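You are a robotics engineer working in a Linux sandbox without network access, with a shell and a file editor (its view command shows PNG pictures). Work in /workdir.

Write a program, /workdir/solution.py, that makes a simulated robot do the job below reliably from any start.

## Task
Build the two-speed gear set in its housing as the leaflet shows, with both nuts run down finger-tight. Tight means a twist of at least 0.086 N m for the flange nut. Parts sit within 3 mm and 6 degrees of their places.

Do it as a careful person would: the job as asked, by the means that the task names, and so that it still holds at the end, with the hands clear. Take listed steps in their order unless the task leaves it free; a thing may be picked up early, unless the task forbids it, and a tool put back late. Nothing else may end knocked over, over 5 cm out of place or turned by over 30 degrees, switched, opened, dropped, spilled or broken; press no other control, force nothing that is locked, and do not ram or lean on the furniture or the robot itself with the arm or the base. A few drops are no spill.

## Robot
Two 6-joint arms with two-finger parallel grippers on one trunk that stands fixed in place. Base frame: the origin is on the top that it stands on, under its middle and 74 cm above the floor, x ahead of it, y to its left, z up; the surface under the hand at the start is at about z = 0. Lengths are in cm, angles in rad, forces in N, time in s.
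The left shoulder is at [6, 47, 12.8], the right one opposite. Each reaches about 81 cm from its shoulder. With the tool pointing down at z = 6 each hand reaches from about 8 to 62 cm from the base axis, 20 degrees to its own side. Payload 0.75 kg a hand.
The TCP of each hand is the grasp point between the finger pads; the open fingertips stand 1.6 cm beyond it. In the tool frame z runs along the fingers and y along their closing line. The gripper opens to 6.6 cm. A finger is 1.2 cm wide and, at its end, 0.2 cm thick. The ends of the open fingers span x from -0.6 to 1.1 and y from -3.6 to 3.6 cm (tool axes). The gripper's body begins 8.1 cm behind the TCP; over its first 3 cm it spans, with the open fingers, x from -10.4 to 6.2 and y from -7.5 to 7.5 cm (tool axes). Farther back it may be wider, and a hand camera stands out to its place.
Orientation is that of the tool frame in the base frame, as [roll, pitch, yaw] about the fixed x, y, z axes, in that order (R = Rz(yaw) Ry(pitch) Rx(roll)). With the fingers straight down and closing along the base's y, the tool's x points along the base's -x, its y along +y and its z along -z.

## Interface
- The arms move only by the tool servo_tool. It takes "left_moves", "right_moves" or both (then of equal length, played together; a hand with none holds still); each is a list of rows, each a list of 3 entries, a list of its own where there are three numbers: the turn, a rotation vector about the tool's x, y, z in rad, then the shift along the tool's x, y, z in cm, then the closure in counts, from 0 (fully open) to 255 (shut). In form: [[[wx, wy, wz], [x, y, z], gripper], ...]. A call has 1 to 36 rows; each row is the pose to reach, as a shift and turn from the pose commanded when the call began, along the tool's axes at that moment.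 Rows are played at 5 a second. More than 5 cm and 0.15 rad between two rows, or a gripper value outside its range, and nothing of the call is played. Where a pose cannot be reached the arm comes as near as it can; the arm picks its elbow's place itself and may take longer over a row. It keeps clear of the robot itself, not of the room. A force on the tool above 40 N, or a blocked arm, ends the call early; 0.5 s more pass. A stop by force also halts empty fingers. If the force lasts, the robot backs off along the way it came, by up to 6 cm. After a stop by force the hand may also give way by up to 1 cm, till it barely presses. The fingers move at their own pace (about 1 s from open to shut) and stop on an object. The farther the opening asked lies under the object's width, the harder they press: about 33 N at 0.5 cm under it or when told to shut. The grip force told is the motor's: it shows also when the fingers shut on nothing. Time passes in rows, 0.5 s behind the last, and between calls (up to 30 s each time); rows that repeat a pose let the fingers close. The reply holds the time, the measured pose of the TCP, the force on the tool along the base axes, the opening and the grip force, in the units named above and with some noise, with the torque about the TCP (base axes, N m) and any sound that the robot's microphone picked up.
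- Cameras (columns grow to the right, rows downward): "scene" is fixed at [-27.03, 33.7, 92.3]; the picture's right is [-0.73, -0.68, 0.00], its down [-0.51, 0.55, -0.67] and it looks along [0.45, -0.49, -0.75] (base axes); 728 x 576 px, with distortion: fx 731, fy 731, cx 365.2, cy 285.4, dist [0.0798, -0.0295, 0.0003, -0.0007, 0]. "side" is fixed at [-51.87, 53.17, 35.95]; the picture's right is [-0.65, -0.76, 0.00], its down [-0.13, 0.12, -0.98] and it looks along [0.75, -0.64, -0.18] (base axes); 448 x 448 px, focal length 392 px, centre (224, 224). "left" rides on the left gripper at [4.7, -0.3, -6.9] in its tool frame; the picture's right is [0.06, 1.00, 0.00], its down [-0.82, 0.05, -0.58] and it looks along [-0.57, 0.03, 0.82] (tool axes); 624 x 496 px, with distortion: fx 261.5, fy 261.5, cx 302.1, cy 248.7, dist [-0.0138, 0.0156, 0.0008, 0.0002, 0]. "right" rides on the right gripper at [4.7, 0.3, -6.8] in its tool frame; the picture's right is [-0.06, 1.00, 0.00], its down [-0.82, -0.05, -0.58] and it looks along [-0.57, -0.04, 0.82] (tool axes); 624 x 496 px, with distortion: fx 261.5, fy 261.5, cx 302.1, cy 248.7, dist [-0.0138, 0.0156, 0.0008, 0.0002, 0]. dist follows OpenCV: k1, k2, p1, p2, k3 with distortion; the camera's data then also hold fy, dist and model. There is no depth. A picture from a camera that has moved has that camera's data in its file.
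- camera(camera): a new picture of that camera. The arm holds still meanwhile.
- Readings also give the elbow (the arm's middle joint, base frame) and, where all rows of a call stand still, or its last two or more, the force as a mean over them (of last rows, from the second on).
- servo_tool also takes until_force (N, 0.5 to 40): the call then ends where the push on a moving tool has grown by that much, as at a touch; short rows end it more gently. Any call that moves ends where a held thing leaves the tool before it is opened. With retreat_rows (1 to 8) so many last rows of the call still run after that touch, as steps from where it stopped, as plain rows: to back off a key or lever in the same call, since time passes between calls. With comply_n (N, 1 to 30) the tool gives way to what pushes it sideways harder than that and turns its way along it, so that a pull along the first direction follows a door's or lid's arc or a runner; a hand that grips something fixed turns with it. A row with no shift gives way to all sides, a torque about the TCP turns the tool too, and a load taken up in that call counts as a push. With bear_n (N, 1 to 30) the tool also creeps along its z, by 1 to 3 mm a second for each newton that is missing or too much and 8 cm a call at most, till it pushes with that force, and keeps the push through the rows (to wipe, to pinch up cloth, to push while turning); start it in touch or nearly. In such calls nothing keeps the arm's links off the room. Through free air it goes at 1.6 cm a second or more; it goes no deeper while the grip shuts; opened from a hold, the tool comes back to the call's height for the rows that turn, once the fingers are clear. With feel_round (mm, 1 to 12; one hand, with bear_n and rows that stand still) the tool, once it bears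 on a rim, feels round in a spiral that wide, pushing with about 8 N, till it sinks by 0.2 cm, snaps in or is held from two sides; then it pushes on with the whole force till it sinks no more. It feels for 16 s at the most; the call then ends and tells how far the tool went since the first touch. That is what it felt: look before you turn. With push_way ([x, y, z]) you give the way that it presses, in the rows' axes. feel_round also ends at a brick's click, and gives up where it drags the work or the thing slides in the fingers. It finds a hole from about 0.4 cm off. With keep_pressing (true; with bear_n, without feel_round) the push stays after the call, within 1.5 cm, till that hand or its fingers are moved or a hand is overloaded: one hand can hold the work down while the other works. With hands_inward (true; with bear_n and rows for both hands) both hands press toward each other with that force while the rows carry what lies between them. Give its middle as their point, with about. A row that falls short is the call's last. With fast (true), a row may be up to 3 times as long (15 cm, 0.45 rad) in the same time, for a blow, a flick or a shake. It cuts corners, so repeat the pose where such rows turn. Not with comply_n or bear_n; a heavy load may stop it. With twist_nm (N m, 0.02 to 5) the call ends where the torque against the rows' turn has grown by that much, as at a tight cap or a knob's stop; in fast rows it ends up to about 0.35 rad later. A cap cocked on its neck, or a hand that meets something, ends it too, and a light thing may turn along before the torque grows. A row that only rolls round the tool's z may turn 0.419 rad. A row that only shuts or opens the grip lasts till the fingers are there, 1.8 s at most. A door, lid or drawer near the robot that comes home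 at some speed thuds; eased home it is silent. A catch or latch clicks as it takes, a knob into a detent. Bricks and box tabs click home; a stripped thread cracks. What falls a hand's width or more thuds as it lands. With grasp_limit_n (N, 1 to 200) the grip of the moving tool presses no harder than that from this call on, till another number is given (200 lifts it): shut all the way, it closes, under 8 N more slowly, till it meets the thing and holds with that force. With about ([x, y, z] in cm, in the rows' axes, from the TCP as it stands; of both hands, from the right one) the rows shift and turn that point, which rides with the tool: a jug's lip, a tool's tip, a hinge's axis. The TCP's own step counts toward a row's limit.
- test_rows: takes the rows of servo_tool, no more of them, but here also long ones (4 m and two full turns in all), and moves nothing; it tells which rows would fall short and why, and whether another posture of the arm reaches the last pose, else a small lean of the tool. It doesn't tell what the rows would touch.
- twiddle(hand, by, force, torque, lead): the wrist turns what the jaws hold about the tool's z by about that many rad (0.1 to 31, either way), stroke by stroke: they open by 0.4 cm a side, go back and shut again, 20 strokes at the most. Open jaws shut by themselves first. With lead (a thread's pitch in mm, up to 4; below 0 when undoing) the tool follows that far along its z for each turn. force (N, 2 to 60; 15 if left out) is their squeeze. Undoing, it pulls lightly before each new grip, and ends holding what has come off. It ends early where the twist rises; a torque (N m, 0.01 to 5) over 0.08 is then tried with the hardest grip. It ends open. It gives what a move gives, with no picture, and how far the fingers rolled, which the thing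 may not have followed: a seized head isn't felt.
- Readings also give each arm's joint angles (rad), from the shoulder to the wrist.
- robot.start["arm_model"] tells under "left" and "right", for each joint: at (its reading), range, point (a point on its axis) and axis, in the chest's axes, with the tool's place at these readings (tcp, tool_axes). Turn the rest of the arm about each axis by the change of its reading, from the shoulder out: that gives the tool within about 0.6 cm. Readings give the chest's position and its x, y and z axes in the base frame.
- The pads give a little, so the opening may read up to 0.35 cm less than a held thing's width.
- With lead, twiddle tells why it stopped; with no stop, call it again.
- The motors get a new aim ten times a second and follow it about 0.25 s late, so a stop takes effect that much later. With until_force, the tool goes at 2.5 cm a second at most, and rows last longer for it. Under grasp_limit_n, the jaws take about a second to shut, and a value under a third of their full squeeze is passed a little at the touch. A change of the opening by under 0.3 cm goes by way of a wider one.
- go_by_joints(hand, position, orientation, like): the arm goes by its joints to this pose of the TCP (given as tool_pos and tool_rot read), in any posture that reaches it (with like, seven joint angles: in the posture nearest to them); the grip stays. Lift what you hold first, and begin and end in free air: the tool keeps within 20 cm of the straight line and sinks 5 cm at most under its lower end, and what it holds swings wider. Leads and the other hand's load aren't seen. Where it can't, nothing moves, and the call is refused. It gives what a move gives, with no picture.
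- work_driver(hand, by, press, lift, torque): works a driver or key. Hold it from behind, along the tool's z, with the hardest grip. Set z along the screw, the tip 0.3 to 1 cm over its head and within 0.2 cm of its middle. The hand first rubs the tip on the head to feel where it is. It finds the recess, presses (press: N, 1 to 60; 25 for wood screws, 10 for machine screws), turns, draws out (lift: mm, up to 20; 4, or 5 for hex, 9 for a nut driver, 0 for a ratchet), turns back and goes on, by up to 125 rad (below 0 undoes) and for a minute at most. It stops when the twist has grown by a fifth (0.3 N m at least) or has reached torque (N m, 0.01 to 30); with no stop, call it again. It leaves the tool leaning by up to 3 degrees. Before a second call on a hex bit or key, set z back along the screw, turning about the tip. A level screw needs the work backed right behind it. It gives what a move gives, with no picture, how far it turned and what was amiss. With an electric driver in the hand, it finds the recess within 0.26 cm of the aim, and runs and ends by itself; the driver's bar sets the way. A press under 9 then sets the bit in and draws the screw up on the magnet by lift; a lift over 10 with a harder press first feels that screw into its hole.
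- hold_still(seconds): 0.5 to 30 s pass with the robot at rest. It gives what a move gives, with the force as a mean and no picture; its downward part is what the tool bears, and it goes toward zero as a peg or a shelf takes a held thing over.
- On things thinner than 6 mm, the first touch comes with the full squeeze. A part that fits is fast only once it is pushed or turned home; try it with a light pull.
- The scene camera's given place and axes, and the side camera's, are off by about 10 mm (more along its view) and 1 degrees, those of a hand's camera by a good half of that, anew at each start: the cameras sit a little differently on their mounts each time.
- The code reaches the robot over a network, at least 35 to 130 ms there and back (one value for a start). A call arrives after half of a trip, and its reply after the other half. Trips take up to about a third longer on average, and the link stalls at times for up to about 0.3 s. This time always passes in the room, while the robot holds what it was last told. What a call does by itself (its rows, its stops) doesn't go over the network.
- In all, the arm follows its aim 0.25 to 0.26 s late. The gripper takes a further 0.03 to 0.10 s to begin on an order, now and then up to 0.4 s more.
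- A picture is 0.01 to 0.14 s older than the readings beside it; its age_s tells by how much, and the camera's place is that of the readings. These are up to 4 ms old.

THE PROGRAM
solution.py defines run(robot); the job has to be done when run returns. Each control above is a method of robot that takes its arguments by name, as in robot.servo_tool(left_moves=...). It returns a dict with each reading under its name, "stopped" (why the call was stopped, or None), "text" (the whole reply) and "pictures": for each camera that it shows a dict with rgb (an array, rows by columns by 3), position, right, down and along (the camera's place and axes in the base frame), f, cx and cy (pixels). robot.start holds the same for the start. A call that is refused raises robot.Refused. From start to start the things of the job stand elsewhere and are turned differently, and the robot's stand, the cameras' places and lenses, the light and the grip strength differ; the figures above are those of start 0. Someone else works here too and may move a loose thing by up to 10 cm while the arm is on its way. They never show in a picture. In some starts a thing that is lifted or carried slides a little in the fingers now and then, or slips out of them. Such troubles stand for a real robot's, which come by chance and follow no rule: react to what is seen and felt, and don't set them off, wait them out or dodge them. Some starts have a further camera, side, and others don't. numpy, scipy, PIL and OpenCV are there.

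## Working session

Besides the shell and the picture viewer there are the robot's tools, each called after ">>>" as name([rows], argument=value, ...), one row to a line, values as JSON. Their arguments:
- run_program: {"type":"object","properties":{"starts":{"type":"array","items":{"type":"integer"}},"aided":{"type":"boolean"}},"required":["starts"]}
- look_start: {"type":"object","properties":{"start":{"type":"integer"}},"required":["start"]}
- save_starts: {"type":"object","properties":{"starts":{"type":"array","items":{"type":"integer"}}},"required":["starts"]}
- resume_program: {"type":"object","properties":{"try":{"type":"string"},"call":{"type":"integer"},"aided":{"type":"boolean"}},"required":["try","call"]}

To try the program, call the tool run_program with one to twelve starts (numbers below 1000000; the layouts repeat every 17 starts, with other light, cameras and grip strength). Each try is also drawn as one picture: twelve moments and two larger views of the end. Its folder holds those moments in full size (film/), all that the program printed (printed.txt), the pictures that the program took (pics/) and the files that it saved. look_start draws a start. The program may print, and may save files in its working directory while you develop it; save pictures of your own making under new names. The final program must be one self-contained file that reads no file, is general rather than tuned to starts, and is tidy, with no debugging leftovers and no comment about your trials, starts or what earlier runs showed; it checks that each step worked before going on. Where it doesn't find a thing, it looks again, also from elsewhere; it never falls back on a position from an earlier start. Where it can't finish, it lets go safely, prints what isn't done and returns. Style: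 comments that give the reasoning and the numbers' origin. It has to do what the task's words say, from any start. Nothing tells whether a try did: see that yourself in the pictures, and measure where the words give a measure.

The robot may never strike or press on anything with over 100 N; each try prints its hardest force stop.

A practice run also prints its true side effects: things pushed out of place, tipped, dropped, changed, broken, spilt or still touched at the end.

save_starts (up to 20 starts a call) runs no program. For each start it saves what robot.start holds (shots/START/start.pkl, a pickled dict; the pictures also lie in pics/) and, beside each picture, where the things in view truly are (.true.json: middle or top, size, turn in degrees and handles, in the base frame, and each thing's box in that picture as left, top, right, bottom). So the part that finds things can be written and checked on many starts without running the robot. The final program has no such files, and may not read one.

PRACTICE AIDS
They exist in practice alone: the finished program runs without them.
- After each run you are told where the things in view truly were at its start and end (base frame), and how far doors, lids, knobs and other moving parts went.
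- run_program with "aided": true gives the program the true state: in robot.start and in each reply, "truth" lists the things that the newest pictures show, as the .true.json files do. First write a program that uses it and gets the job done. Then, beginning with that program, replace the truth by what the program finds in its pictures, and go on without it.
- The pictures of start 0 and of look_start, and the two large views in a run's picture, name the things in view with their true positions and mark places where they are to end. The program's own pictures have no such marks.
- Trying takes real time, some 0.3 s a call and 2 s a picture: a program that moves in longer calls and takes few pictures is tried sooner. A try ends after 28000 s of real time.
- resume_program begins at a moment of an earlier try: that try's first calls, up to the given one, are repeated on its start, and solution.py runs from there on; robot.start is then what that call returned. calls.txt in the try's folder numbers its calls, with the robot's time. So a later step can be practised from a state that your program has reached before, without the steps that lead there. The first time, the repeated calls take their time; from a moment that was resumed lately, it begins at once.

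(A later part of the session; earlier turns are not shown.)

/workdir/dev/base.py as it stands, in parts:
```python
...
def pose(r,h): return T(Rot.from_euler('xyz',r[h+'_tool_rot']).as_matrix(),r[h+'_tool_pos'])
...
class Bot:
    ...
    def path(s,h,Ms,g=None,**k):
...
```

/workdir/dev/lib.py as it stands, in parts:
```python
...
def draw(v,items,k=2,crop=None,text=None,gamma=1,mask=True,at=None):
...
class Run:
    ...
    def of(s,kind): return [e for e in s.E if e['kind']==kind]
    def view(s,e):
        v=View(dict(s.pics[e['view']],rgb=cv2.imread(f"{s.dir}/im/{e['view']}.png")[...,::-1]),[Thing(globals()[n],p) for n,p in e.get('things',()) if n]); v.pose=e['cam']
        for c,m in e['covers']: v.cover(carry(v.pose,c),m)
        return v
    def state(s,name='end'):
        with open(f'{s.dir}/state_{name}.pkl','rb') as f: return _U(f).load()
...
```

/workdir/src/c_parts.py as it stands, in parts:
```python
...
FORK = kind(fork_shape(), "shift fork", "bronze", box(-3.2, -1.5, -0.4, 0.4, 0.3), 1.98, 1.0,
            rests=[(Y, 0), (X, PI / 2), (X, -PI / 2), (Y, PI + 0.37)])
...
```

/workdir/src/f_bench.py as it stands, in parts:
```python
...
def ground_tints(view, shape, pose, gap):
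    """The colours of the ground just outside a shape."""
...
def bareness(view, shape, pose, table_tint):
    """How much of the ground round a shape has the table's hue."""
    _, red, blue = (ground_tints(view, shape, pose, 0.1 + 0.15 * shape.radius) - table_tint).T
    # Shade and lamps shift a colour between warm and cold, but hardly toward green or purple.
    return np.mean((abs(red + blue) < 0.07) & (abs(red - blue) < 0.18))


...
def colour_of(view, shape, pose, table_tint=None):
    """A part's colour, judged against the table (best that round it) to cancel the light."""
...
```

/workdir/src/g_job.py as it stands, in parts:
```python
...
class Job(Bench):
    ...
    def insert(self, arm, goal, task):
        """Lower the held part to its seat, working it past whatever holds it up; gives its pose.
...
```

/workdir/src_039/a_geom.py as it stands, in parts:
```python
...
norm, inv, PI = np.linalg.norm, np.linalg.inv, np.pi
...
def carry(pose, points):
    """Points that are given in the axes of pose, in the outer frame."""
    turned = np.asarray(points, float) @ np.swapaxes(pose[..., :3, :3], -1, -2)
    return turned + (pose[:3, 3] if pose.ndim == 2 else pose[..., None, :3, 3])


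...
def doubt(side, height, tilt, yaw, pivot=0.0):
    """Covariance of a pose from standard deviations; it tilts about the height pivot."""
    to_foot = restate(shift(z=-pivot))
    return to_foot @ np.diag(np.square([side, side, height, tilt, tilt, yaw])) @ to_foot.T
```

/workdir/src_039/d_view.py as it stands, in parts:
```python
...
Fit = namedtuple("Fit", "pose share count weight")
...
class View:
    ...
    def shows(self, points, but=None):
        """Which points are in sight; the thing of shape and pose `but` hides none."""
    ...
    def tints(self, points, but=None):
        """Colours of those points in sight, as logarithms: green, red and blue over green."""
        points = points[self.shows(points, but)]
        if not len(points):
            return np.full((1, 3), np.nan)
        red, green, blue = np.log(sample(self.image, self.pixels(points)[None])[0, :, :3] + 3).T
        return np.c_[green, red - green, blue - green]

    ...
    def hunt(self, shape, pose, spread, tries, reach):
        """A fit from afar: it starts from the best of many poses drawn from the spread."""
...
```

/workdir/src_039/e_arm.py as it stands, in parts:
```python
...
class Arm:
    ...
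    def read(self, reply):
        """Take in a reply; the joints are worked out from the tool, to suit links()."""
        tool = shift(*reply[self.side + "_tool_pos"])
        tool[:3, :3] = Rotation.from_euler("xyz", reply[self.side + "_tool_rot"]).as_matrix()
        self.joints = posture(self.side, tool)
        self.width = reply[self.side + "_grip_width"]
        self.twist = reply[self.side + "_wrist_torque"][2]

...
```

>>> run_program(starts=[138,139,140,141,142,143,144,145,146,147,148,149], aided=true)

```text
start 138: the program ran to its end; ended at 862 s after 520 calls; force stops 0; side effects: none; picture: runs/046_start138/film.png
truly, at the start (base frame, cm): ball bearing middle [26.3, 11.6, 0.5], turned -144.0 degrees; ball bearing middle [10.0, 9.4, 0.5], turned -179.0 degrees; ball bearing middle [18.8, 17.1, 0.5], turned -72.0 degrees; ball bearing middle [8.6, 18.0, 0.5], turned 25.0 degrees; input shaft middle [36.0, 17.5, 5.0], turned -25.0 degrees; output shaft middle [36.0, 12.5, 5.0], turned -12.0 degrees; small drive gear middle [41.8, 0.1, 0.7], turned -90.0 degrees; large driven gear middle [29.7, -37.8, 0.7], turned -175.0 degrees; large drive gear middle [13.0, -16.2, 0.7], turned 32.0 degrees; small driven gear middle [25.6, 25.8, 0.7], turned 34.0 degrees; spacer sleeve middle [37.7, -13.2, 1.0], turned 169.0 degrees; grooved shift collar middle [7.5, -30.9, 1.0], turned 95.0 degrees; shift fork middle [28.2, -45.1, 1.2], turned -4.0 degrees; shift rail middle [36.0, 7.5, 3.8], turned 92.0 degrees; bearing plate middle [40.3, -31.4, 0.5], turned -88.0 degrees; flange nut middle [15.3, 3.0, 0.5], turned -70.0 degrees
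truly, at the end (base frame, cm): ball bearing middle [26.0, -7.9, 9.5], turned -173.0 degrees; ball bearing middle [26.0, -12.0, 9.5], turned -174.0 degrees; ball bearing middle [26.0, -7.9, 2.4], turned 38.0 degrees; ball bearing middle [26.0, -12.1, 2.4], turned 6.0 degrees; input shaft middle [26.0, -7.9, 6.1], turned -15.0 degrees; output shaft middle [26.0, -12.1, 6.1], turned -42.0 degrees; small drive gear middle [26.1, -7.9, 4.2], turned -75.0 degrees; large driven gear middle [26.0, -12.0, 4.2], turned -170.0 degrees; large drive gear middle [26.1, -7.9, 7.6], turned -15.0 degrees; small driven gear middle [26.0, -12.0, 7.6], turned 171.0 degrees; spacer sleeve middle [26.0, -7.9, 5.9], turned -176.0 degrees; grooved shift collar middle [26.0, -12.0, 5.9], turned 125.0 degrees; shift fork middle [24.2, -13.8, 6.7], turned -134.0 degrees; shift rail middle [22.6, -15.5, 6.8], turned 77.0 degrees; bearing plate middle [24.9, -10.0, 9.0], turned -90.0 degrees; flange nut middle [26.0, -2.2, 10.0], turned 106.0 degrees
calls 520 sim 862.3 real 1074 cpu 92

start 139: the program ran to its end; ended at 844 s after 506 calls; force stops 0; side effects: none; picture: runs/046_start139/film.png
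truly, at the start (base frame, cm): ball bearing middle [30.1, 36.6, 0.5], turned -79.0 degrees; ball bearing middle [28.6, 25.6, 0.5], turned 47.0 degrees; ball bearing middle [40.5, 41.9, 0.5], turned 123.0 degrees; ball bearing middle [5.0, 27.2, 0.5], turned 72.0 degrees; input shaft middle [36.0, 32.5, 5.0], turned -25.0 degrees; output shaft middle [36.0, 27.5, 5.0], turned -12.0 degrees; small drive gear middle [43.8, 17.0, 0.7], turned 161.0 degrees; large driven gear middle [11.7, -7.4, 0.7], turned -37.0 degrees; large drive gear middle [25.9, -18.1, 0.7], turned -180.0 degrees; small driven gear middle [14.9, 16.9, 0.7], turned -127.0 degrees; spacer sleeve middle [38.1, -15.0, 1.0], turned 44.0 degrees; grooved shift collar middle [33.0, -13.9, 1.0], turned -1.0 degrees; shift fork middle [17.6, -26.4, 1.2], turned -4.0 degrees; shift rail middle [36.0, 22.5, 3.8], turned 92.0 degrees; bearing plate middle [49.3, -27.0, 0.5], turned 5.0 degrees; flange nut middle [15.0, 11.0, 0.5], turned -53.0 degrees
truly, at the end (base frame, cm): ball bearing middle [26.0, 7.0, 9.5], turned -110.0 degrees; ball bearing middle [26.0, 2.9, 9.5], turned -28.0 degrees; ball bearing middle [26.0, 2.9, 2.4], turned -12.0 degrees; ball bearing middle [26.0, 7.0, 2.4], turned -151.0 degrees; input shaft middle [26.0, 7.0, 6.1], turned -33.0 degrees; output shaft middle [26.0, 2.9, 6.1], turned -75.0 degrees; small drive gear middle [26.0, 7.0, 4.2], turned 151.0 degrees; large driven gear middle [26.0, 2.9, 4.2], turned -20.0 degrees; large drive gear middle [26.0, 7.0, 7.6], turned -151.0 degrees; small driven gear middle [26.0, 2.9, 7.6], turned -74.0 degrees; grooved shift collar middle [26.0, 2.9, 5.9], turned 4.0 degrees; shift fork middle [24.2, 1.1, 6.7], turned -134.0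 degrees; shift rail middle [22.6, -0.5, 6.8], turned 92.0 degrees; bearing plate middle [24.9, 5.0, 9.0], turned -90.0 degrees; flange nut middle [26.0, 12.8, 10.0], turned 160.0 degrees; flange nut middle [26.0, -2.8, 10.0], turned 41.0 degrees
calls 506 sim 844.3 real 1077 cpu 88

start 140: the program ran to its end; ended at 826 s after 492 calls; force stops 0; side effects: none; picture: runs/046_start140/film.png
truly, at the start (base frame, cm): ball bearing middle [15.4, 31.8, 0.5], turned 53.0 degrees; ball bearing middle [25.3, 24.0, 0.5], turned 163.0 degrees; ball bearing middle [25.6, 35.7, 0.5], turned -33.0 degrees; ball bearing middle [46.0, 14.6, 0.5], turned 14.0 degrees; input shaft middle [41.0, 32.5, 5.0], turned -25.0 degrees; output shaft middle [41.0, 27.5, 5.0], turned -12.0 degrees; small drive gear middle [42.2, -5.9, 0.7], turned 115.0 degrees; large driven gear middle [20.6, -16.4, 0.7], turned 7.0 degrees; large drive gear middle [42.9, -35.1, 0.7], turned 30.0 degrees; small driven gear middle [13.2, 23.9, 0.7], turned -49.0 degrees; spacer sleeve middle [33.8, -34.8, 1.0], turned -54.0 degrees; grooved shift collar middle [23.6, -8.9, 1.0], turned -156.0 degrees; shift fork middle [49.8, -3.4, 1.2], turned -69.0 degrees; shift rail middle [41.0, 22.5, 3.8], turned 92.0 degrees; bearing plate middle [41.1, -19.8, 0.5], turned 72.0 degrees; flange nut middle [40.9, 15.3, 0.5], turned 118.0 degrees
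truly, at the end (base frame, cm): ball bearing middle [31.0, 2.9, 9.5], turned 69.0 degrees; ball bearing middle [31.0, 2.9, 2.4], turned 164.0 degrees; ball bearing middle [31.0, 7.1, 2.4], turned 87.0 degrees; ball bearing middle [31.0, 7.1, 9.5], turned -16.0 degrees; input shaft middle [31.0, 7.0, 6.1], turned -30.0 degrees; output shaft middle [31.0, 2.9, 6.1], turned -72.0 degrees; small drive gear middle [31.0, 7.1, 4.2], turned 90.0 degrees; large driven gear middle [31.0, 2.9, 4.2], turned 20.0 degrees; large drive gear middle [31.0, 7.0, 7.6], turned 150.0 degrees; small driven gear middle [31.0, 2.9, 7.6], turned -44.0 degrees; spacer sleeve middle [31.1, 7.0, 5.9], turned 70.0 degrees; grooved shift collar middle [31.0, 3.0, 5.9], turned -140.0 degrees; shift fork middle [29.2, 1.2, 6.7], turned -134.0 degrees; shift rail middle [27.6, -0.5, 6.8], turned 92.0 degrees; bearing plate middle [29.8, 5.0, 9.0], turned -90.0 degrees; flange nut middle [31.0, 12.8, 10.0], turned -136.0 degrees
calls 492 sim 826.4 real 1035 cpu 77

start 141: the program ran to its end; ended at 1708 s after 638 calls; force stops 0; side effects: none; picture: runs/046_start141/film.png
truly, at the start (base frame, cm): ball bearing middle [17.1, 8.7, 0.5], turned -171.0 degrees; ball bearing middle [13.1, 26.2, 0.5], turned 141.0 degrees; ball bearing middle [14.1, 16.4, 0.5], turned 95.0 degrees; ball bearing middle [42.3, 7.4, 0.5], turned -108.0 degrees; input shaft middle [41.0, 27.5, 5.0], turned -25.0 degrees; output shaft middle [41.0, 22.5, 5.0], turned -12.0 degrees; small drive gear middle [35.0, 33.7, 0.7], turned 50.0 degrees; large driven gear middle [12.8, -6.6, 0.7], turned 169.0 degrees; large drive gear middle [31.2, -18.7, 0.7], turned -22.0 degrees; small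 driven gear middle [44.4, -2.9, 0.7], turned -111.0 degrees; spacer sleeve middle [39.0, -0.8, 1.0], turned -157.0 degrees; grooved shift collar middle [29.4, -29.0, 1.0], turned 88.0 degrees; shift fork middle [20.5, -35.1, 1.2], turned 36.0 degrees; shift rail middle [41.0, 17.5, 3.8], turned 92.0 degrees; bearing plate middle [54.6, -24.9, 0.5], turned 121.0 degrees; flange nut middle [44.8, -10.1, 0.5], turned -4.0 degrees
truly, at the end (base frame, cm): ball bearing middle [31.0, 2.1, 2.4], turned -170.0 degrees; ball bearing middle [31.0, 2.0, 9.5], turned 110.0 degrees; ball bearing middle [31.0, -2.1, 9.5], turned -154.0 degrees; input shaft middle [31.0, 2.0, 6.1], turned -46.0 degrees; output shaft middle [31.0, -2.1, 6.1], turned -58.0 degrees; small drive gear middle [31.0, 2.0, 4.2], turned -44.0 degrees; large driven gear middle [31.0, -2.1, 4.2], turned 170.0 degrees; large drive gear middle [31.0, 2.0, 7.6], turned 15.0 degrees; small driven gear middle [31.0, -2.1, 7.6], turned -113.0 degrees; spacer sleeve middle [31.0, 2.0, 5.9], turned -37.0 degrees; grooved shift collar middle [31.0, -2.0, 5.9], turned 134.0 degrees; shift fork middle [29.2, -3.8, 6.7], turned -134.0 degrees; shift rail middle [27.6, -5.5, 6.8], turned 137.0 degrees; bearing plate middle [29.9, 0.0, 9.0], turned -90.0 degrees; flange nut middle [31.0, -7.8, 10.0], turned 97.0 degrees; flange nut middle [31.0, 7.8, 10.0], turned -140.0 degrees
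calls 638 sim 1707.7 real 2303 cpu 879

start 142: the program ran to its end; ended at 800 s after 488 calls; force stops 0; side effects: none; picture: runs/046_start142/film.png
truly, at the start (base frame, cm): ball bearing middle [31.1, 15.7, 0.5], turned 142.0 degrees; ball bearing middle [22.0, -2.1, 0.5], turned 37.0 degrees; ball bearing middle [12.2, 18.7, 0.5], turned 13.0 degrees; ball bearing middle [46.6, 21.4, 0.5], turned 136.0 degrees; input shaft middle [41.0, 17.5, 5.0], turned -25.0 degrees; output shaft middle [41.0, 12.5, 5.0], turned -12.0 degrees; small drive gear middle [18.0, 26.1, 0.7], turned 154.0 degrees; large driven gear middle [28.1, -28.4, 0.7], turned 163.0 degrees; large drive gear middle [21.1, -16.0, 0.7], turned 119.0 degrees; small driven gear middle [26.9, 7.2, 0.7], turned -54.0 degrees; spacer sleeve middle [42.5, -12.6, 1.0], turned -127.0 degrees; grooved shift collar middle [48.7, -17.3, 1.0], turned -81.0 degrees; shift fork middle [12.3, -26.6, 1.2], turned -59.0 degrees; shift rail middle [41.0, 7.5, 3.8], turned 92.0 degrees; bearing plate middle [30.3, -44.3, 0.5], turned -98.0 degrees; flange nut middle [13.0, 10.3, 0.5], turned -125.0 degrees
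truly, at the end (base frame, cm): ball bearing middle [31.0, -12.1, 2.4], turned 97.0 degrees; ball bearing middle [31.0, -7.9, 2.4], turned -52.0 degrees; ball bearing middle [31.0, -7.9, 9.5], turned 90.0 degrees; ball bearing middle [31.1, -12.1, 9.5], turned 120.0 degrees; input shaft middle [31.0, -7.9, 6.1], turned -30.0 degrees; output shaft middle [31.0, -12.1, 6.1], turned -27.0 degrees; small drive gear middle [31.0, -7.9, 4.2], turned -150.0 degrees; large driven gear middle [31.0, -12.0, 4.2], turned -159.0 degrees; large drive gear middle [31.0, -7.9, 7.6], turned -150.0 degrees; small driven gear middle [31.0, -12.1, 7.6], turned -45.0 degrees; grooved shift collar middle [31.1, -12.0, 5.9], turned -66.0 degrees; shift fork middle [29.2, -13.8, 6.7], turned -135.0 degrees; shift rail middle [27.6, -15.5, 6.8], turned 48.0 degrees; bearing plate middle [29.9, -10.0, 9.0], turned -90.0 degrees; flange nut middle [31.0, -17.8, 10.0], turned -17.0 degrees; flange nut middle [31.0, -2.2, 10.0], turned 101.0 degrees
calls 488 sim 799.8 real 1066 cpu 91

start 143: the program ran to its end; ended at 796 s after 479 calls; force stops 0; side effects: none; picture: runs/046_start143/film.png
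truly, at the start (base frame, cm): ball bearing middle [26.0, 15.0, 0.5], turned -74.0 degrees; ball bearing middle [44.8, 18.5, 0.5], turned -147.0 degrees; ball bearing middle [31.3, 27.7, 0.5], turned -101.0 degrees; ball bearing middle [38.6, 31.7, 0.5], turned -153.0 degrees; input shaft middle [36.0, 22.5, 5.0], turned -25.0 degrees; output shaft middle [36.0, 17.5, 5.0], turned -12.0 degrees; small drive gear middle [10.8, 4.3, 0.7], turned -115.0 degrees; large driven gear middle [27.2, -32.3, 0.7], turned 53.0 degrees; large drive gear middle [43.1, -16.0, 0.7], turned 17.0 degrees; small driven gear middle [39.1, -6.7, 0.7], turned 132.0 degrees; spacer sleeve middle [36.4, -17.5, 1.0], turned 159.0 degrees; grooved shift collar middle [11.1, -22.5, 1.0], turned -130.0 degrees; shift fork middle [9.3, -8.7, 1.2], turned 105.0 degrees; shift rail middle [36.0, 12.5, 3.8], turned 92.0 degrees; bearing plate middle [38.8, -33.4, 0.5], turned 101.0 degrees; flange nut middle [29.6, 21.0, 0.5], turned 71.0 degrees
truly, at the end (base frame, cm): ball bearing middle [26.0, -7.1, 9.5], turned -72.0 degrees; ball bearing middle [26.0, -2.9, 9.5], turned 154.0 degrees; ball bearing middle [26.0, -7.1, 2.4], turned -128.0 degrees; ball bearing middle [26.0, -2.9, 2.4], turned -17.0 degrees; input shaft middle [26.0, -2.9, 6.1], turned -30.0 degrees; output shaft middle [26.1, -7.1, 6.1], turned -43.0 degrees; small drive gear middle [26.0, -2.9, 4.2], turned -90.0 degrees; large driven gear middle [26.1, -7.1, 4.2], turned 120.0 degrees; large drive gear middle [26.0, -2.9, 7.6], turned 30.0 degrees; small driven gear middle [26.1, -7.1, 7.6], turned -164.0 degrees; spacer sleeve middle [26.0, -3.0, 5.9], turned -125.0 degrees; grooved shift collar middle [26.1, -7.1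, 5.9], turned -128.0 degrees; shift fork middle [24.2, -8.8, 6.7], turned -135.0 degrees; shift rail middle [22.6, -10.5, 6.8], turned 107.0 degrees; bearing plate middle [24.9, -5.0, 9.0], turned -90.0 degrees; flange nut middle [26.0, 2.8, 10.0], turned 157.0 degrees
calls 479 sim 795.7 real 1007 cpu 76

start 144: the program ran to its end; ended at 854 s after 515 calls; force stops 0; side effects: none; picture: runs/046_start144/film.png
truly, at the start (base frame, cm): ball bearing middle [26.2, 18.0, 0.5], turned 5.0 degrees; ball bearing middle [25.4, 6.5, 0.5], turned -168.0 degrees; ball bearing middle [50.5, 23.9, 0.5], turned -180.0 degrees; ball bearing middle [44.9, -4.7, 0.5], turned -1.0 degrees; input shaft middle [41.0, 17.5, 5.0], turned -25.0 degrees; output shaft middle [41.0, 12.5, 5.0], turned -12.0 degrees; small drive gear middle [19.9, 21.1, 0.7], turned -76.0 degrees; large driven gear middle [44.7, -18.8, 0.7], turned -98.0 degrees; large drive gear middle [24.9, -37.1, 0.7], turned 158.0 degrees; small driven gear middle [25.9, 25.2, 0.7], turned -80.0 degrees; spacer sleeve middle [18.1, -28.5, 1.0], turned 142.0 degrees; grooved shift collar middle [36.9, -49.7, 1.0], turned -78.0 degrees; shift fork middle [19.7, -47.3, 1.2], turned 83.0 degrees; shift rail middle [41.0, 7.5, 3.8], turned 92.0 degrees; bearing plate middle [40.2, -35.4, 0.5], turned -100.0 degrees; flange nut middle [52.1, 1.4, 0.5], turned -73.0 degrees
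truly, at the end (base frame, cm): ball bearing middle [31.1, -12.1, 9.5], turned 33.0 degrees; ball bearing middle [31.0, -7.9, 2.4], turned -169.0 degrees; ball bearing middle [31.1, -7.9, 9.5], turned 164.0 degrees; ball bearing middle [31.0, -12.1, 2.4], turned 29.0 degrees; input shaft middle [31.0, -7.9, 6.1], turned -31.0 degrees; output shaft middle [31.0, -12.0, 6.1], turned -25.0 degrees; small drive gear middle [31.0, -7.9, 4.2], turned 150.0 degrees; large driven gear middle [31.1, -12.0, 4.2], turned -60.0 degrees; large drive gear middle [31.0, -7.9, 7.6], turned -150.0 degrees; small driven gear middle [31.0, -12.1, 7.6], turned -105.0 degrees; grooved shift collar middle [31.0, -12.0, 5.9], turned -2.0 degrees; shift fork middle [29.3, -13.8, 6.7], turned -135.0 degrees; shift rail middle [27.6, -15.4, 6.8], turned 79.0 degrees; bearing plate middle [29.9, -10.0, 9.0], turned -90.0 degrees; flange nut middle [31.0, -17.8, 10.0], turned 33.0 degrees; flange nut middle [31.0, -2.2, 10.0], turned 47.0 degrees
calls 515 sim 853.9 real 1092 cpu 101

start 145: the program ran to its end; ended at 889 s after 539 calls; force stops 0; side effects: none; picture: runs/046_start145/film.png
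truly, at the start (base frame, cm): ball bearing middle [20.7, 27.7, 0.5], turned 86.0 degrees; ball bearing middle [48.5, 13.4, 0.5], turned -149.0 degrees; ball bearing middle [25.0, 18.6, 0.5], turned -126.0 degrees; ball bearing middle [14.6, 4.0, 0.5], turned -90.0 degrees; input shaft middle [41.0, 27.5, 5.0], turned -25.0 degrees; output shaft middle [41.0, 22.5, 5.0], turned -12.0 degrees; small drive gear middle [13.3, 18.9, 0.7], turned -159.0 degrees; large driven gear middle [33.3, -17.9, 0.7], turned -84.0 degrees; large drive gear middle [39.4, -27.1, 0.7], turned -165.0 degrees; small driven gear middle [46.7, 3.9, 0.7], turned -13.0 degrees; spacer sleeve middle [19.9, -2.0, 1.0], turned 150.0 degrees; grooved shift collar middle [40.7, -36.2, 1.0], turned -83.0 degrees; shift fork middle [11.8, -26.0, 1.2], turned 5.0 degrees; shift rail middle [41.0, 17.5, 3.8], turned 92.0 degrees; bearing plate middle [47.5, -11.9, 0.5], turned 90.0 degrees; flange nut middle [35.2, 32.7, 0.5], turned 43.0 degrees
truly, at the end (base frame, cm): ball bearing middle [31.0, -2.1, 2.4], turned 27.0 degrees; ball bearing middle [31.1, 2.1, 9.5], turned -149.0 degrees; ball bearing middle [31.1, -2.1, 9.5], turned -138.0 degrees; ball bearing middle [31.0, 2.1, 2.4], turned -74.0 degrees; input shaft middle [31.0, 2.1, 6.1], turned -30.0 degrees; output shaft middle [31.0, -2.1, 6.1], turned -52.0 degrees; small drive gear middle [31.1, 2.1, 4.2], turned -150.0 degrees; large driven gear middle [31.1, -2.0, 4.2], turned -60.0 degrees; large drive gear middle [31.0, 2.1, 7.6], turned -90.0 degrees; small driven gear middle [31.0, -2.1, 7.6], turned -44.0 degrees; spacer sleeve middle [31.1, 2.1, 5.9], turned 106.0 degrees; grooved shift collar middle [31.1, -2.1, 5.9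], turned -24.0 degrees; shift fork middle [29.3, -3.8, 6.8], turned -135.0 degrees; shift rail middle [27.6, -5.5, 6.8], turned 106.0 degrees; bearing plate middle [29.9, 0.0, 9.0], turned -90.0 degrees; flange nut middle [31.0, 7.8, 10.0], turned 168.0 degrees
calls 539 sim 888.7 real 1090 cpu 93

start 146: the program ran to its end; ended at 881 s after 529 calls; force stops 0; side effects: none; picture: runs/046_start146/film.png
truly, at the start (base frame, cm): ball bearing middle [45.9, 34.3, 0.5], turned 166.0 degrees; ball bearing middle [46.2, 18.4, 0.5], turned -14.0 degrees; ball bearing middle [14.5, 23.0, 0.5], turned 92.0 degrees; ball bearing middle [13.6, 12.8, 0.5], turned -59.0 degrees; input shaft middle [41.0, 27.5, 5.0], turned -25.0 degrees; output shaft middle [41.0, 22.5, 5.0], turned -12.0 degrees; small drive gear middle [46.2, 9.5, 0.7], turned 36.0 degrees; large driven gear middle [33.4, -34.6, 0.7], turned -42.0 degrees; large drive gear middle [29.3, -19.5, 0.7], turned -86.0 degrees; small driven gear middle [28.5, 30.0, 0.7], turned 121.0 degrees; spacer sleeve middle [19.4, -33.8, 1.0], turned 2.0 degrees; grooved shift collar middle [14.4, -17.4, 1.0], turned 83.0 degrees; shift fork middle [52.6, -23.2, 1.2], turned 86.0 degrees; shift rail middle [41.0, 17.5, 3.8], turned 92.0 degrees; bearing plate middle [42.2, -19.0, 0.5], turned 74.0 degrees; flange nut middle [41.5, 0.1, 0.5], turned 112.0 degrees
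truly, at the end (base frame, cm): ball bearing middle [31.0, 2.1, 9.5], turned 77.0 degrees; ball bearing middle [31.0, -2.1, 9.5], turned -90.0 degrees; ball bearing middle [31.0, 2.1, 2.4], turned -116.0 degrees; ball bearing middle [31.0, -2.1, 2.4], turned -89.0 degrees; input shaft middle [31.0, 2.1, 6.1], turned -30.0 degrees; output shaft middle [31.0, -2.1, 6.1], turned -79.0 degrees; small drive gear middle [31.0, 2.1, 4.2], turned 32.0 degrees; large driven gear middle [31.1, -2.0, 4.2], turned 0.0 degrees; large drive gear middle [31.0, 2.1, 7.6], turned -31.0 degrees; small driven gear middle [31.0, -2.1, 7.6], turned 46.0 degrees; spacer sleeve middle [31.0, 2.1, 5.9], turned 32.0 degrees; grooved shift collar middle [31.0, -2.0, 5.9], turned 83.0 degrees; shift fork middle [29.2, -3.8, 6.7], turned -135.0 degrees; shift rail middle [27.6, -5.5, 6.8], turned 106.0 degrees; bearing plate middle [29.9, 0.0, 9.0], turned -90.0 degrees; flange nut middle [31.0, 7.8, 10.0], turned -137.0 degrees
calls 529 sim 881.2 real 1096 cpu 94

start 147: the program ran to its end; ended at 801 s after 482 calls; force stops 0; side effects: none; picture: runs/046_start147/film.png
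truly, at the start (base frame, cm): ball bearing middle [29.4, 23.8, 0.5], turned -164.0 degrees; ball bearing middle [19.6, 22.0, 0.5], turned -163.0 degrees; ball bearing middle [12.7, 6.1, 0.5], turned -67.0 degrees; ball bearing middle [41.9, 0.0, 0.5], turned -100.0 degrees; input shaft middle [41.0, 27.5, 5.0], turned -25.0 degrees; output shaft middle [41.0, 22.5, 5.0], turned -12.0 degrees; small drive gear middle [49.0, 19.5, 0.7], turned -120.0 degrees; large driven gear middle [22.4, -20.2, 0.7], turned -176.0 degrees; large drive gear middle [32.8, -23.9, 0.7], turned -52.0 degrees; small driven gear middle [50.6, 4.8, 0.7], turned 58.0 degrees; spacer sleeve middle [20.7, 12.1, 1.0], turned -59.0 degrees; grooved shift collar middle [43.1, -7.5, 1.0], turned -113.0 degrees; shift fork middle [23.6, -33.6, 1.2], turned -23.0 degrees; shift rail middle [41.0, 17.5, 3.8], turned 92.0 degrees; bearing plate middle [43.2, -26.4, 0.5], turned -92.0 degrees; flange nut middle [19.9, 7.0, 0.5], turned -170.0 degrees
truly, at the end (base frame, cm): ball bearing middle [31.0, 2.1, 9.5], turned 166.0 degrees; ball bearing middle [31.0, -2.1, 2.4], turned 169.0 degrees; ball bearing middle [31.0, 2.1, 2.4], turned -21.0 degrees; ball bearing middle [31.1, -2.1, 9.5], turned -145.0 degrees; input shaft middle [31.0, 2.1, 6.1], turned -32.0 degrees; output shaft middle [31.0, -2.1, 6.1], turned -72.0 degrees; small drive gear middle [31.0, 2.1, 4.2], turned -156.0 degrees; large driven gear middle [31.1, -2.0, 4.2], turned -113.0 degrees; large drive gear middle [31.0, 2.1, 7.6], turned 31.0 degrees; small driven gear middle [31.0, -2.0, 7.6], turned 15.0 degrees; spacer sleeve middle [31.0, 2.1, 5.9], turned 166.0 degrees; grooved shift collar middle [31.0, -2.0, 5.9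], turned -66.0 degrees; shift fork middle [29.2, -3.8, 6.7], turned -134.0 degrees; shift rail middle [27.6, -5.5, 6.8], turned 103.0 degrees; bearing plate middle [29.9, 0.0, 9.0], turned -90.0 degrees; flange nut middle [31.0, -7.8, 10.0], turned -20.0 degrees
calls 482 sim 800.5 real 1023 cpu 80

start 148: the program ran to its end; ended at 863 s after 535 calls; force stops 0; side effects: none; picture: runs/046_start148/film.png
truly, at the start (base frame, cm): ball bearing middle [28.1, 24.1, 0.5], turned 76.0 degrees; ball bearing middle [19.8, 5.0, 0.5], turned -55.0 degrees; ball bearing middle [30.6, 40.1, 0.5], turned 118.0 degrees; ball bearing middle [22.2, 35.9, 0.5], turned -162.0 degrees; input shaft middle [41.0, 27.5, 5.0], turned -25.0 degrees; output shaft middle [41.0, 22.5, 5.0], turned -12.0 degrees; small drive gear middle [16.8, -6.9, 0.7], turned -10.0 degrees; large driven gear middle [3.4, -13.1, 0.7], turned -35.0 degrees; large drive gear middle [18.7, -34.4, 0.7], turned -175.0 degrees; small driven gear middle [42.2, -3.7, 0.7], turned 154.0 degrees; spacer sleeve middle [23.2, -14.9, 1.0], turned -115.0 degrees; grooved shift collar middle [36.3, -21.0, 1.0], turned -96.0 degrees; shift fork middle [35.6, -38.1, 1.2], turned 108.0 degrees; shift rail middle [41.0, 17.5, 3.8], turned 92.0 degrees; bearing plate middle [58.0, -32.3, 0.5], turned -152.0 degrees; flange nut middle [40.7, 8.5, 0.5], turned -37.0 degrees
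truly, at the end (base frame, cm): ball bearing middle [31.0, 2.1, 9.5], turned 45.0 degrees; ball bearing middle [31.0, 2.1, 2.4], turned -10.0 degrees; ball bearing middle [31.0, -2.1, 2.4], turned -4.0 degrees; ball bearing middle [31.0, -2.1, 9.5], turned 123.0 degrees; input shaft middle [31.0, 2.1, 6.1], turned -16.0 degrees; output shaft middle [31.0, -2.0, 6.1], turned -73.0 degrees; small drive gear middle [31.0, 2.1, 4.2], turned -16.0 degrees; large driven gear middle [30.9, -2.0, 4.2], turned -29.0 degrees; large drive gear middle [31.0, 2.1, 7.6], turned -136.0 degrees; small driven gear middle [31.0, -2.1, 7.6], turned -127.0 degrees; spacer sleeve middle [31.0, 2.1, 5.9], turned -130.0 degrees; grooved shift collar middle [31.0, -2.0, 5.9], turned -66.0 degrees; shift fork middle [29.2, -3.8, 6.7], turned -134.0 degrees; shift rail middle [27.6, -5.5, 6.8], turned 102.0 degrees; bearing plate middle [29.8, 0.0, 9.0], turned -90.0 degrees; flange nut middle [31.0, -7.8, 10.0], turned 39.0 degrees
calls 535 sim 862.9 real 1094 cpu 97

start 149: the program ran to its end; ended at 1012 s after 556 calls; force stops 0; side effects: none; picture: runs/046_start149/film.png
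truly, at the start (base frame, cm): ball bearing middle [47.7, 8.7, 0.5], turned -51.0 degrees; ball bearing middle [32.9, 46.5, 0.5], turned 144.0 degrees; ball bearing middle [19.4, 15.4, 0.5], turned -162.0 degrees; ball bearing middle [21.2, 22.8, 0.5], turned -36.0 degrees; input shaft middle [41.0, 32.5, 5.0], turned -25.0 degrees; output shaft middle [41.0, 27.5, 5.0], turned -12.0 degrees; small drive gear middle [29.3, 37.7, 0.7], turned -34.0 degrees; large driven gear middle [21.1, -2.0, 0.7], turned 99.0 degrees; large drive gear middle [29.0, -17.2, 0.7], turned 80.0 degrees; small driven gear middle [10.8, 15.3, 0.7], turned 133.0 degrees; spacer sleeve middle [41.8, 14.3, 1.0], turned 37.0 degrees; grooved shift collar middle [9.6, -21.3, 1.0], turned -19.0 degrees; shift fork middle [16.2, -22.7, 1.2], turned 101.0 degrees; shift rail middle [41.0, 22.5, 3.8], turned 92.0 degrees; bearing plate middle [42.0, -29.7, 0.5], turned -175.0 degrees; flange nut middle [44.8, -5.0, 0.5], turned -27.0 degrees
truly, at the end (base frame, cm): ball bearing middle [31.0, 2.9, 9.5], turned 25.0 degrees; ball bearing middle [31.0, 7.1, 2.4], turned 173.0 degrees; ball bearing middle [31.0, 7.0, 9.5], turned -178.0 degrees; ball bearing middle [31.0, 2.9, 2.4], turned -115.0 degrees; input shaft middle [31.0, 7.1, 6.1], turned -32.0 degrees; output shaft middle [31.0, 2.9, 6.1], turned -75.0 degrees; small drive gear middle [31.0, 7.1, 4.2], turned -93.0 degrees; large driven gear middle [31.0, 2.9, 4.2], turned 180.0 degrees; large drive gear middle [31.0, 7.1, 7.6], turned 148.0 degrees; spacer sleeve middle [31.0, 7.1, 5.9], turned -38.0 degrees; grooved shift collar middle [31.0, 2.9, 5.9], turned 17.0 degrees; shift fork middle [29.2, 1.2, 6.7], turned -134.0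 degrees; shift rail middle [27.6, -0.5, 6.8], turned 92.0 degrees; bearing plate middle [29.9, 4.9, 9.0], turned -90.0 degrees; flange nut middle [31.0, -2.8, 10.0], turned 101.0 degrees; flange nut middle [31.0, 12.8, 10.0], turned 165.0 degrees
calls 556 sim 1011.5 real 1258 cpu 197
```

```bash
cd /workdir; for s in $(seq 138 149); do echo "== $s"; ./sm 046_start$s | grep -v "^#\([0-9]\|1[0-6]\)@[^!<]*$" | cut -c1-420; done; cat sm
```

```text
== 138
== 046_start138

#1@77,158s ball_bearing/L c1.7 p0.30 h-60 e.89 e.95. !!83 the ball bearing is not in the fingers; ball_bearing/L c1.7 p0.30 h-60 e.85 e.96. H.96 H.99 H.98 S.93(0.2,0.1,0.1|-2,-3)
#13@326,528s ball_bearing/L c1.2 p0.15 h-75 e.90 e.15 !!331 the ball bearing is not between the fingers; ball_bearing/L c1.2 p0.15 h-75 e.84 e.91. H.90 H.97 b9.37 W9.13 H.94 S.93(-0.0,0.4,-0.1|4,-4)
#17@518,858s
== 139
== 046_start139

#13@305,507s ball_bearing/L c0.4 p0.00 h-60 e.88 e.89. H.96 H.94 b9.16 H.95(0,-0,-0|-22,-40,0) H.95(0,-0,-0|-23,-42,0) S.82(0.3,0.1,1.8|16,14) !!326 the ball bearing is not on its seat; ball_bearing/L c0.6 p0.00 h-90 e.79 e.89.. H.90 H.94 b9.20 H.93(0,-0,0|-64,-40,-1) H.93(0,-0,0|-66,-41,-1) S.88(-0.1,0.1,-0.1|9,-1)
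#17@504,840s
== 140
== 046_start140

#6@164,283s spacer_sleeve/R c1.7 p0.30 h90 e.95 e.15 !!168 the spacer sleeve is not between the fingers; spacer_sleeve/R c1.7 p0.30 h90 e- <170 GONE > spacer_sleeve/R c1.7 p0.30 h90 e.90 e.91.. H.81 H.75 H.90 S.88(0.9,0.6,0.8|-4,3)
#17@490,822s
== 141
== 046_start141

#2@179,333s input_shaft/L c0.3 p0.00 h-75 e.86 input_shaft/L c0.3 p0.00 h-75 e.90 e.86. !!187 the input shaft is not in the fingers; input_shaft/L c0.3 p0.00 h-75 e.84 e.87. H.83 H.83 b2.13 H.81 S.90(-0.1,0.0,1.6|1,1)
#17@636,1703s
== 142
== 046_start142

#14@324,516s ball_bearing/L c2.5 p0.45 h-75 e- <326 GONE > ball_bearing/L c2.3 p0.45 h-75 e.88 e.90.. H.91 H.97 b9.29 H.94 S.98(0.4,0.6,-0.1|0,4)
#17@486,796s
== 143
== 046_start143

#17@477,791s
== 144
== 046_start144

#11@274,446s <274 RELAY 5.252 0.213 0.735 left [14. -4.] 0.0 0.0> e.81 e.79. b0.09 small_driven_gear/R c0.7 p0.00 h75 e.86 e.84. H.81 H.80 b6.90 H.83 S.93(-0.0,0.4,1.0|10,9)
#16@434,705s <434 RELAY 102.568 2.071 0.746 left [18. -4.] 0.0 0.45> e.92 e.91. b0.03 flange_nut/R c0.8 p0.00 h60 e.87 e.84. H.88 H.93 b10.48 z10.31. z10.21. z10.07. z9.93.. z9.81.. z9.70. z9.56. t1.5/0.27 S.78(0.4,0.0,0.8|-4,0)
#17@513,850s
== 145
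== 046_start145

#3@139,251s output_shaft/L c0.6 p0.00 h-89 e.81 e.82. !!145 the output shaft is not in the fingers; output_shaft/L c0.6 p0.00 h-89 e.73 e.79. H.87 H.84 b2.00 H.85 S.85(0.3,0.1,-0.2|0,-6)
#17@537,884s
== 146
== 046_start146

#15@379,613s <379 RELAY 101.598 1.154 0.723 left [14.  0.] 0.0 0.15> e.84 e.87. b-0.08 flange_nut/L c0.7 p0.00 h-60 e.76 e.91. H.73 H.81 b10.44 z10.38. z10.22.. z10.11. s0.74 z9.97. z9.84.. z9.72. s0.74 z9.58. t1.4/0.28 S.84(0.0,-0.1,0.5|18,-10)
#17@527,877s
== 147
== 046_start147

#17@480,796s
== 148
== 046_start148

#15@375,586s flange_nut/L c0.7 p0.00 h-60 e.81 e.93. H.84 H.78 b10.50 z10.30. z10.19. z10.07. z9.94. z9.85.. z9.68. z9.53. <438 SLIP> t2.7/-0.20 z9.48.... t0.1/0.26 S.89(-0.5,0.3,-0.9|16,-7)
#16@450,711s <450 RELAY 102.563 0.583 0.722 left [14.  0.] 0.0 0.0> e.93 e.88.. b-0.05 flange_nut/R c0.7 p0.00 h60 e.78 e.91.. H.90 H.97 b10.51 s0.69 z10.35. s0.70 z10.19.. s0.74 z10.07.. z9.96. s0.69 z9.80.. z9.66. z9.54... t1.4/0.28 S.90(-0.1,-0.0,-0.2|-13,9)
#17@533,859s
== 149
== 046_start149

#7@188,321s shift_collar/R c0.9 p0.15 h75 e.90 e.82. <196 SLIP> !!196 the right arm was stopped on its way; y0.20 y0.54 C0.33 y0.19 y0.13 y0.17 y0.23 y0.18 y0.11 y0.26 C0.15 y0.18 shift_collar/L c0.6 p0.00 h-75 e.73 e.67. H.85(0,-1,-1|-39,7,0) H.86(-0,2,1|27,10,-0) H.78 b6.12 W5.78 H.68(-0,-1,1|-42,8,-0) H.62(-0,1,2|-1,-19,0) H.74(-0,2,1|55,-3,1) H.72(-0,2,2|55,-6,1) S.78(-0.1,-0.8,0.2|-15,-34)
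#10@287,567s large_drive_gear/R c1.3 p0.30 h89 e.86 e.78. <295 SLIP> !!295 the right arm was stopped on its way; large_drive_gear/R c1.3 p0.30 h89 e.88 e.81. H.64(-1,1,-5|40,28,-3) H.69(-0,0,-6|22,16,-4) H.71 H.73 b6.94 H.70 H.70 S.81(-0.2,-0.8,-0.3|-1,-1)
#12@338,647s bearing_plate/R c1.0 p0.15 h90 e.93 e.65. <346 SLIP> !!346 the right arm was stopped on its way; bearing_plate/R c1.9 p0.30 h-90 e.88 e.68.. H.75 H.75 H.71 H.71 S.77(-0.3,0.1,1.2|9,6)
#17@554,1007s
#!/usr/bin/env python3
# compact per-step summary of a run
import sys,re,glob
for pat in sys.argv[1:]:
  for d in sorted(glob.glob(f'/workdir/runs/{pat}*')):
    print('==',d.split('/')[-1]); out=''
    for l in open(d+'/dbg.txt'):
        m=re.match(r'\[(\d+) (\d+)s\] +(\S+) ?(.*)',l)
        if not m or re.search(r"\['stops so far[^']*'\]",l): continue
        n,t,k,r=m.groups(); num=lambda s:[float(x) for x in re.findall(r'-?\d+\.?\d*(?:e[-+]\d+)?',s)]; v=num(r)
        if k=='STATE': print(out[:900]); out=f'#{r}@{n},{t}s'
        elif k=='STEP': out+=' '+re.sub(r' \d.*','',r).replace(' left','/L').replace(' right','/R').replace(' ','_')+' c%.1f p%.2f h%.0f'%tuple(v[-3:])
        elif k=='examine': out+=' e%s'%(('%.2f'%v[0])[1:] if v else '-')
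        elif k=='held': out+=' H%s'%('%.2f'%min(v[0],.99))[1:]+('(%.0f,%.0f,%.0f|%.0f,%.0f,%.0f)'%tuple(v[2:8]) if max(map(abs,v[2:5]))>1.5 or max(map(abs,v[5:8]))>30 else '')
        elif k=='sight' and v[0]<.75: out+=' s%.2f'%v[0]
        elif k=='bring' and (v[3]>2.7 or abs(v[1])+abs(v[2])>4): out+=' b%.2f'%(v[0]+v[3]/10)
        elif k=='wiggle': out+=' W%.2f'%(v[0]+v[3]/10)
        elif k=='seated': out+=' S%s(%.1f,%.1f,%.1f|%.0f,%.0f)'%(('%.2f'%v[0])[1:],*v[2:7])
        elif k=='stroke': out+=' t%.1f/%.2f'%(v[0],v[2]) if abs(v[0]-5.23)>.1 or abs(v[2])>.07 else ''
        elif k=='checked': out+=' C%.2f'%v[0]
        elif k=='strays': out+=' y%.2f'%(v[0] if r[:2]=='[(' else 0)
        elif k=='nut': out+=' z%.2f'%v[1]
        elif k=='grasp': out+='.'
        elif k=='>>' and 'torque grew' in r: pass
        elif k=='>>' and 'left the tool' in r: out+=' <%s SLIP>'%n
        elif k=='TROUBLE': out+=f' !!{n} '+r.split(' [')[0]+';'
        elif k in('EXC','>>') or k.isupper() and k!='TRUTH': out+=f' <{n} {k} {r[:130]}>'
    print(out[:900])
```

```bash
cd /workdir && ./sm 046_start141 | cut -c1-260; grep found runs/046_start141/dbg.txt | tr '\n' ';' | cut -c1-1500
```

```text
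== 046_start141

#0@139,273s ball_bearing/R c0.5 p0.00 h90 e.93 e.93. s0.73 H.92 H.96 H.96 S.98(0.1,0.3,0.3|-3,-6)
#1@159,302s ball_bearing/L c0.4 p0.00 h-105 e.83 e.91. H.95 H.95 H.96 S.92(0.5,0.1,0.1|12,2)
#2@179,333s input_shaft/L c0.3 p0.00 h-75 e.86 input_shaft/L c0.3 p0.00 h-75 e.90 e.86. !!187 the input shaft is not in the fingers; input_shaft/L c0.3 p0.00 h-75 e.84 e.87. H.83 H.83 b2.13 H.81 S.90(-0.1,0.0,1.6|1,1)
#3@204,367s output_shaft/L c0.7 p0.00 h-90 e.82 e.80. H.85 H.86 b2.00 H.93 S.80(0.9,0.1,0.3|1,-2)
#4@220,390s small_drive_gear/L c0.5 p0.00 h-106 e.83 e.79. H.77 H.77 H.68 H.69 S.71(0.2,-0.7,0.9|5,0)
#5@243,425s large_driven_gear/R c0.4 p0.00 h70 e.83 e.92. H.87 H.90 b8.22 W7.64 H.91 H.90 S.87(-0.0,0.4,0.2|2,-7)
#6@268,466s spacer_sleeve/R c1.4 p0.00 h105 e.75 e.74. H.87 H.84 b4.90 H.86 S.90(0.7,0.1,0.9|-18,-12)
#7@289,498s shift_collar/R c0.4 p0.00 h75 e.83 e.78.. H.92 H.85 H.73 S.63(-0.2,0.3,-0.4|4,-17)
#8@310,527s y0.10 y0.06 y0.13 y0.15 y0.03 y0.15 y0.05 y0.15 y0.39 C0.02 y0.03 y0.27 C0.06 y0.06 y0.24 y0.33 y0.01 y0.22 y0.33 C0.07 y0.22 y1.00 C1.01 shift_fork/R c0.6 p0.00 h135 e.89 e.94. H.90 H.89 H.92 S.81(-0.5,-1.1,-0.0|-4,-12)
#9@375,1274s shift_rail/L c0.7 p0.15 h-45 e.89 e.80. H.84 H.84 b3.45 S.79(0.1,-0.5,1.3|-10,-13)
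#10@399,1309s large_drive_gear/R c0.7 p0.00 h74 e.92 large_drive_gear/R c0.7 p0.00 h74 e.90 e.82. H.74 H.76 H.81 S.84(-0.3,0.1,0.0|-5,-6)
#11@420,1340s small_driven_gear/R c1.2 p0.15 h68 e.87 e.87. H.78 H.81 H.82 S.85(-0.8,-0.4,1.1|7,-13)
#12@438,1365s bearing_plate/R c0.3 p0.00 h90 e.90 e.77. H.67 H.67 H.69 H.69 H.68 H.69 S.75(0.9,0.0,1.2|-5,-10)
#13@455,1394s ball_bearing/L c0.4 p0.00 h-60 e.85 e.89. H.95 H.93 b9.07 H.88 S.89(0.4,0.0,0.1|19,-21)
#14@476,1425s ball_bearing/L c0.9 p0.15 h-75 e.85 e.94.. H.96 H.96 b9.95 W9.42 H.96 b8.98 H.97 S.93(0.6,0.3,-0.2|0,-9)
#15@499,1459s flange_nut/L c0.7 p0.00 h-60 e.90 e.93. H.74 H.84 b10.49 z10.31. z10.16.. z10.06. z9.90.. z9.91. z9.79. z9.55.. t1.4/0.24 S.84(-0.1,0.4,-0.5|17,-2)
#16@567,1574s flange_nut/R c0.8 p0.00 h60 e.82 e.95. H.90 H.99 b10.40 z10.30. z10.20. z10.07.. z9.95. z9.79.. z9.66. z9.54.. t1.4/0.28 S.90(0.1,-0.0,0.1|-12,-0)
#17@636,1703s
[28 60s] found large drive gear [ 31.74 -19.04  -0.19] 0.653;[28 60s] found large driven gear [13.28 -6.66 -0.  ] 0.853;[28 60s] found small driven gear [45.   -3.06 -0.07] 0.794;[28 60s] found ball bearing [42.95  7.23 -0.09] 0.992;[28 60s] found spacer sleeve [39.6  -0.97 -0.11] 0.944;[28 60s] found shaft rack [41.62 22.56 -0.11] 0.837;[28 60s] found bearing plate [ 53.88 -25.53   0.16] 0.948;[28 60s] found flange nut [ 45.29 -10.22   0.04] 0.782;[28 60s] found ball bearing [17.47  8.71 -0.16] 0.961;[28 60s] found ball bearing [14.63 16.37 -0.04] 0.896;[30 82s] found shift collar [ 29.84 -29.06  -0.15] 0.91;[43 108s] found small drive gear [35.68 33.68 -0.12] 0.721;[43 108s] found ball bearing [13.61 26.11 -0.16] 0.946;[43 108s] found flange nut [28.7  30.55  0.03] 0.847;
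```

```bash
cd /workdir && cat > /tmp/st.py <<'EOF'
import sys; sys.path.insert(0,'dev'); exec(open('dev/lib.py').read())
R=Run('046_start141'); job=R.state(9); j8=R.state(8)
F=[e for e in R.of('fit') if e['shape']=='FORK' and 'examine' in e['stack']][0]; pose=Fit(*F['fit']).pose
print(pose[:3,3],[a.table_tint for a in job.arms]); ims=[]
for e in R.of('look'):
    if e['call']>360 or e['call']<29: continue
    v=R.view(e)
    if not v.shows(pose[None,:3,3])[0] or norm(v.pose[:3,3]-pose[:3,3])>42: continue
    f=v.hunt(FORK,pose,doubt(.4,.1,.01,.05),6,10); arm=job.arms[e['side']=='right']
    t=np.median(v.tints(carry(f.pose,FORK.patch),(FORK,f.pose)),0)-np.median(ground_tints(v,FORK,f.pose,1.2),0)
    g=np.median(ground_tints(v,FORK,f.pose,1.0),0)-arm.table_tint
    print(e['view'],round(f.share,2),f.count,'bare',round(bareness(v,FORK,f.pose,arm.table_tint),2),colour_of(v,FORK,f.pose),t,g)
    ims.append(draw(v,[(FORK,f.pose)],1))
cv2.imwrite('v/a.png',np.hstack(ims[:2]))
EOF
python /tmp/st.py; sed -n '/def tints/,/return/p' src/d_view.py
```

```text
[ 22.636 -33.645  -0.173] [array([ 5.105, -0.012, -0.087], dtype=float32), array([ 5.132,  0.003, -0.119], dtype=float32)]
30_right 0.96 246 bare 1.0 bright [ 0.158  0.002 -0.043] [0.151 0.007 0.037]
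35_right 0.91 246 bare 0.95 bronze [ 0.201  0.136 -0.592] [-0.089  0.007  0.003]
66_right 0.93 196 bare 1.0 bronze [-0.023  0.196 -0.736] [0.172 0.006 0.037]
97_right 0.92 220 bare 1.0 bright [ 0.161 -0.005  0.028] [0.201 0.012 0.035]
99_right 0.94 249 bare 1.0 bright [ 0.108 -0.002 -0.116] [0.149 0.01  0.042]
105_right 0.75 244 bare 1.0 bright [ 0.325 -0.003 -0.068] [-0.001  0.012  0.004]
168_left 0.89 209 bare 0.95 bronze [-0.267  0.317 -0.665] [0.169 0.005 0.035]
170_left 0.86 209 bare 0.98 bronze [-0.276  0.306 -0.609] [0.139 0.006 0.031]
172_left 0.85 206 bare 0.9 bronze [-0.245  0.295 -0.59 ] [0.211 0.008 0.035]
179_left 0.87 208 bare 0.95 bronze [-0.276  0.318 -0.664] [0.172 0.006 0.033]
357_right 0.94 234 bare 1.0 bright [ 0.117 -0.001 -0.022] [0.18  0.011 0.04 ]
359_right 0.92 259 bare 0.96 bronze [ 0.003  0.186 -0.764] [0.175 0.005 0.034]
    def tints(self, points, but=None):
        """Colours of those points in sight, as logarithms: green, red and blue over green."""
        points = points[self.shows(points, but)]
        if not len(points):
            return np.full((1, 3), np.nan)
```

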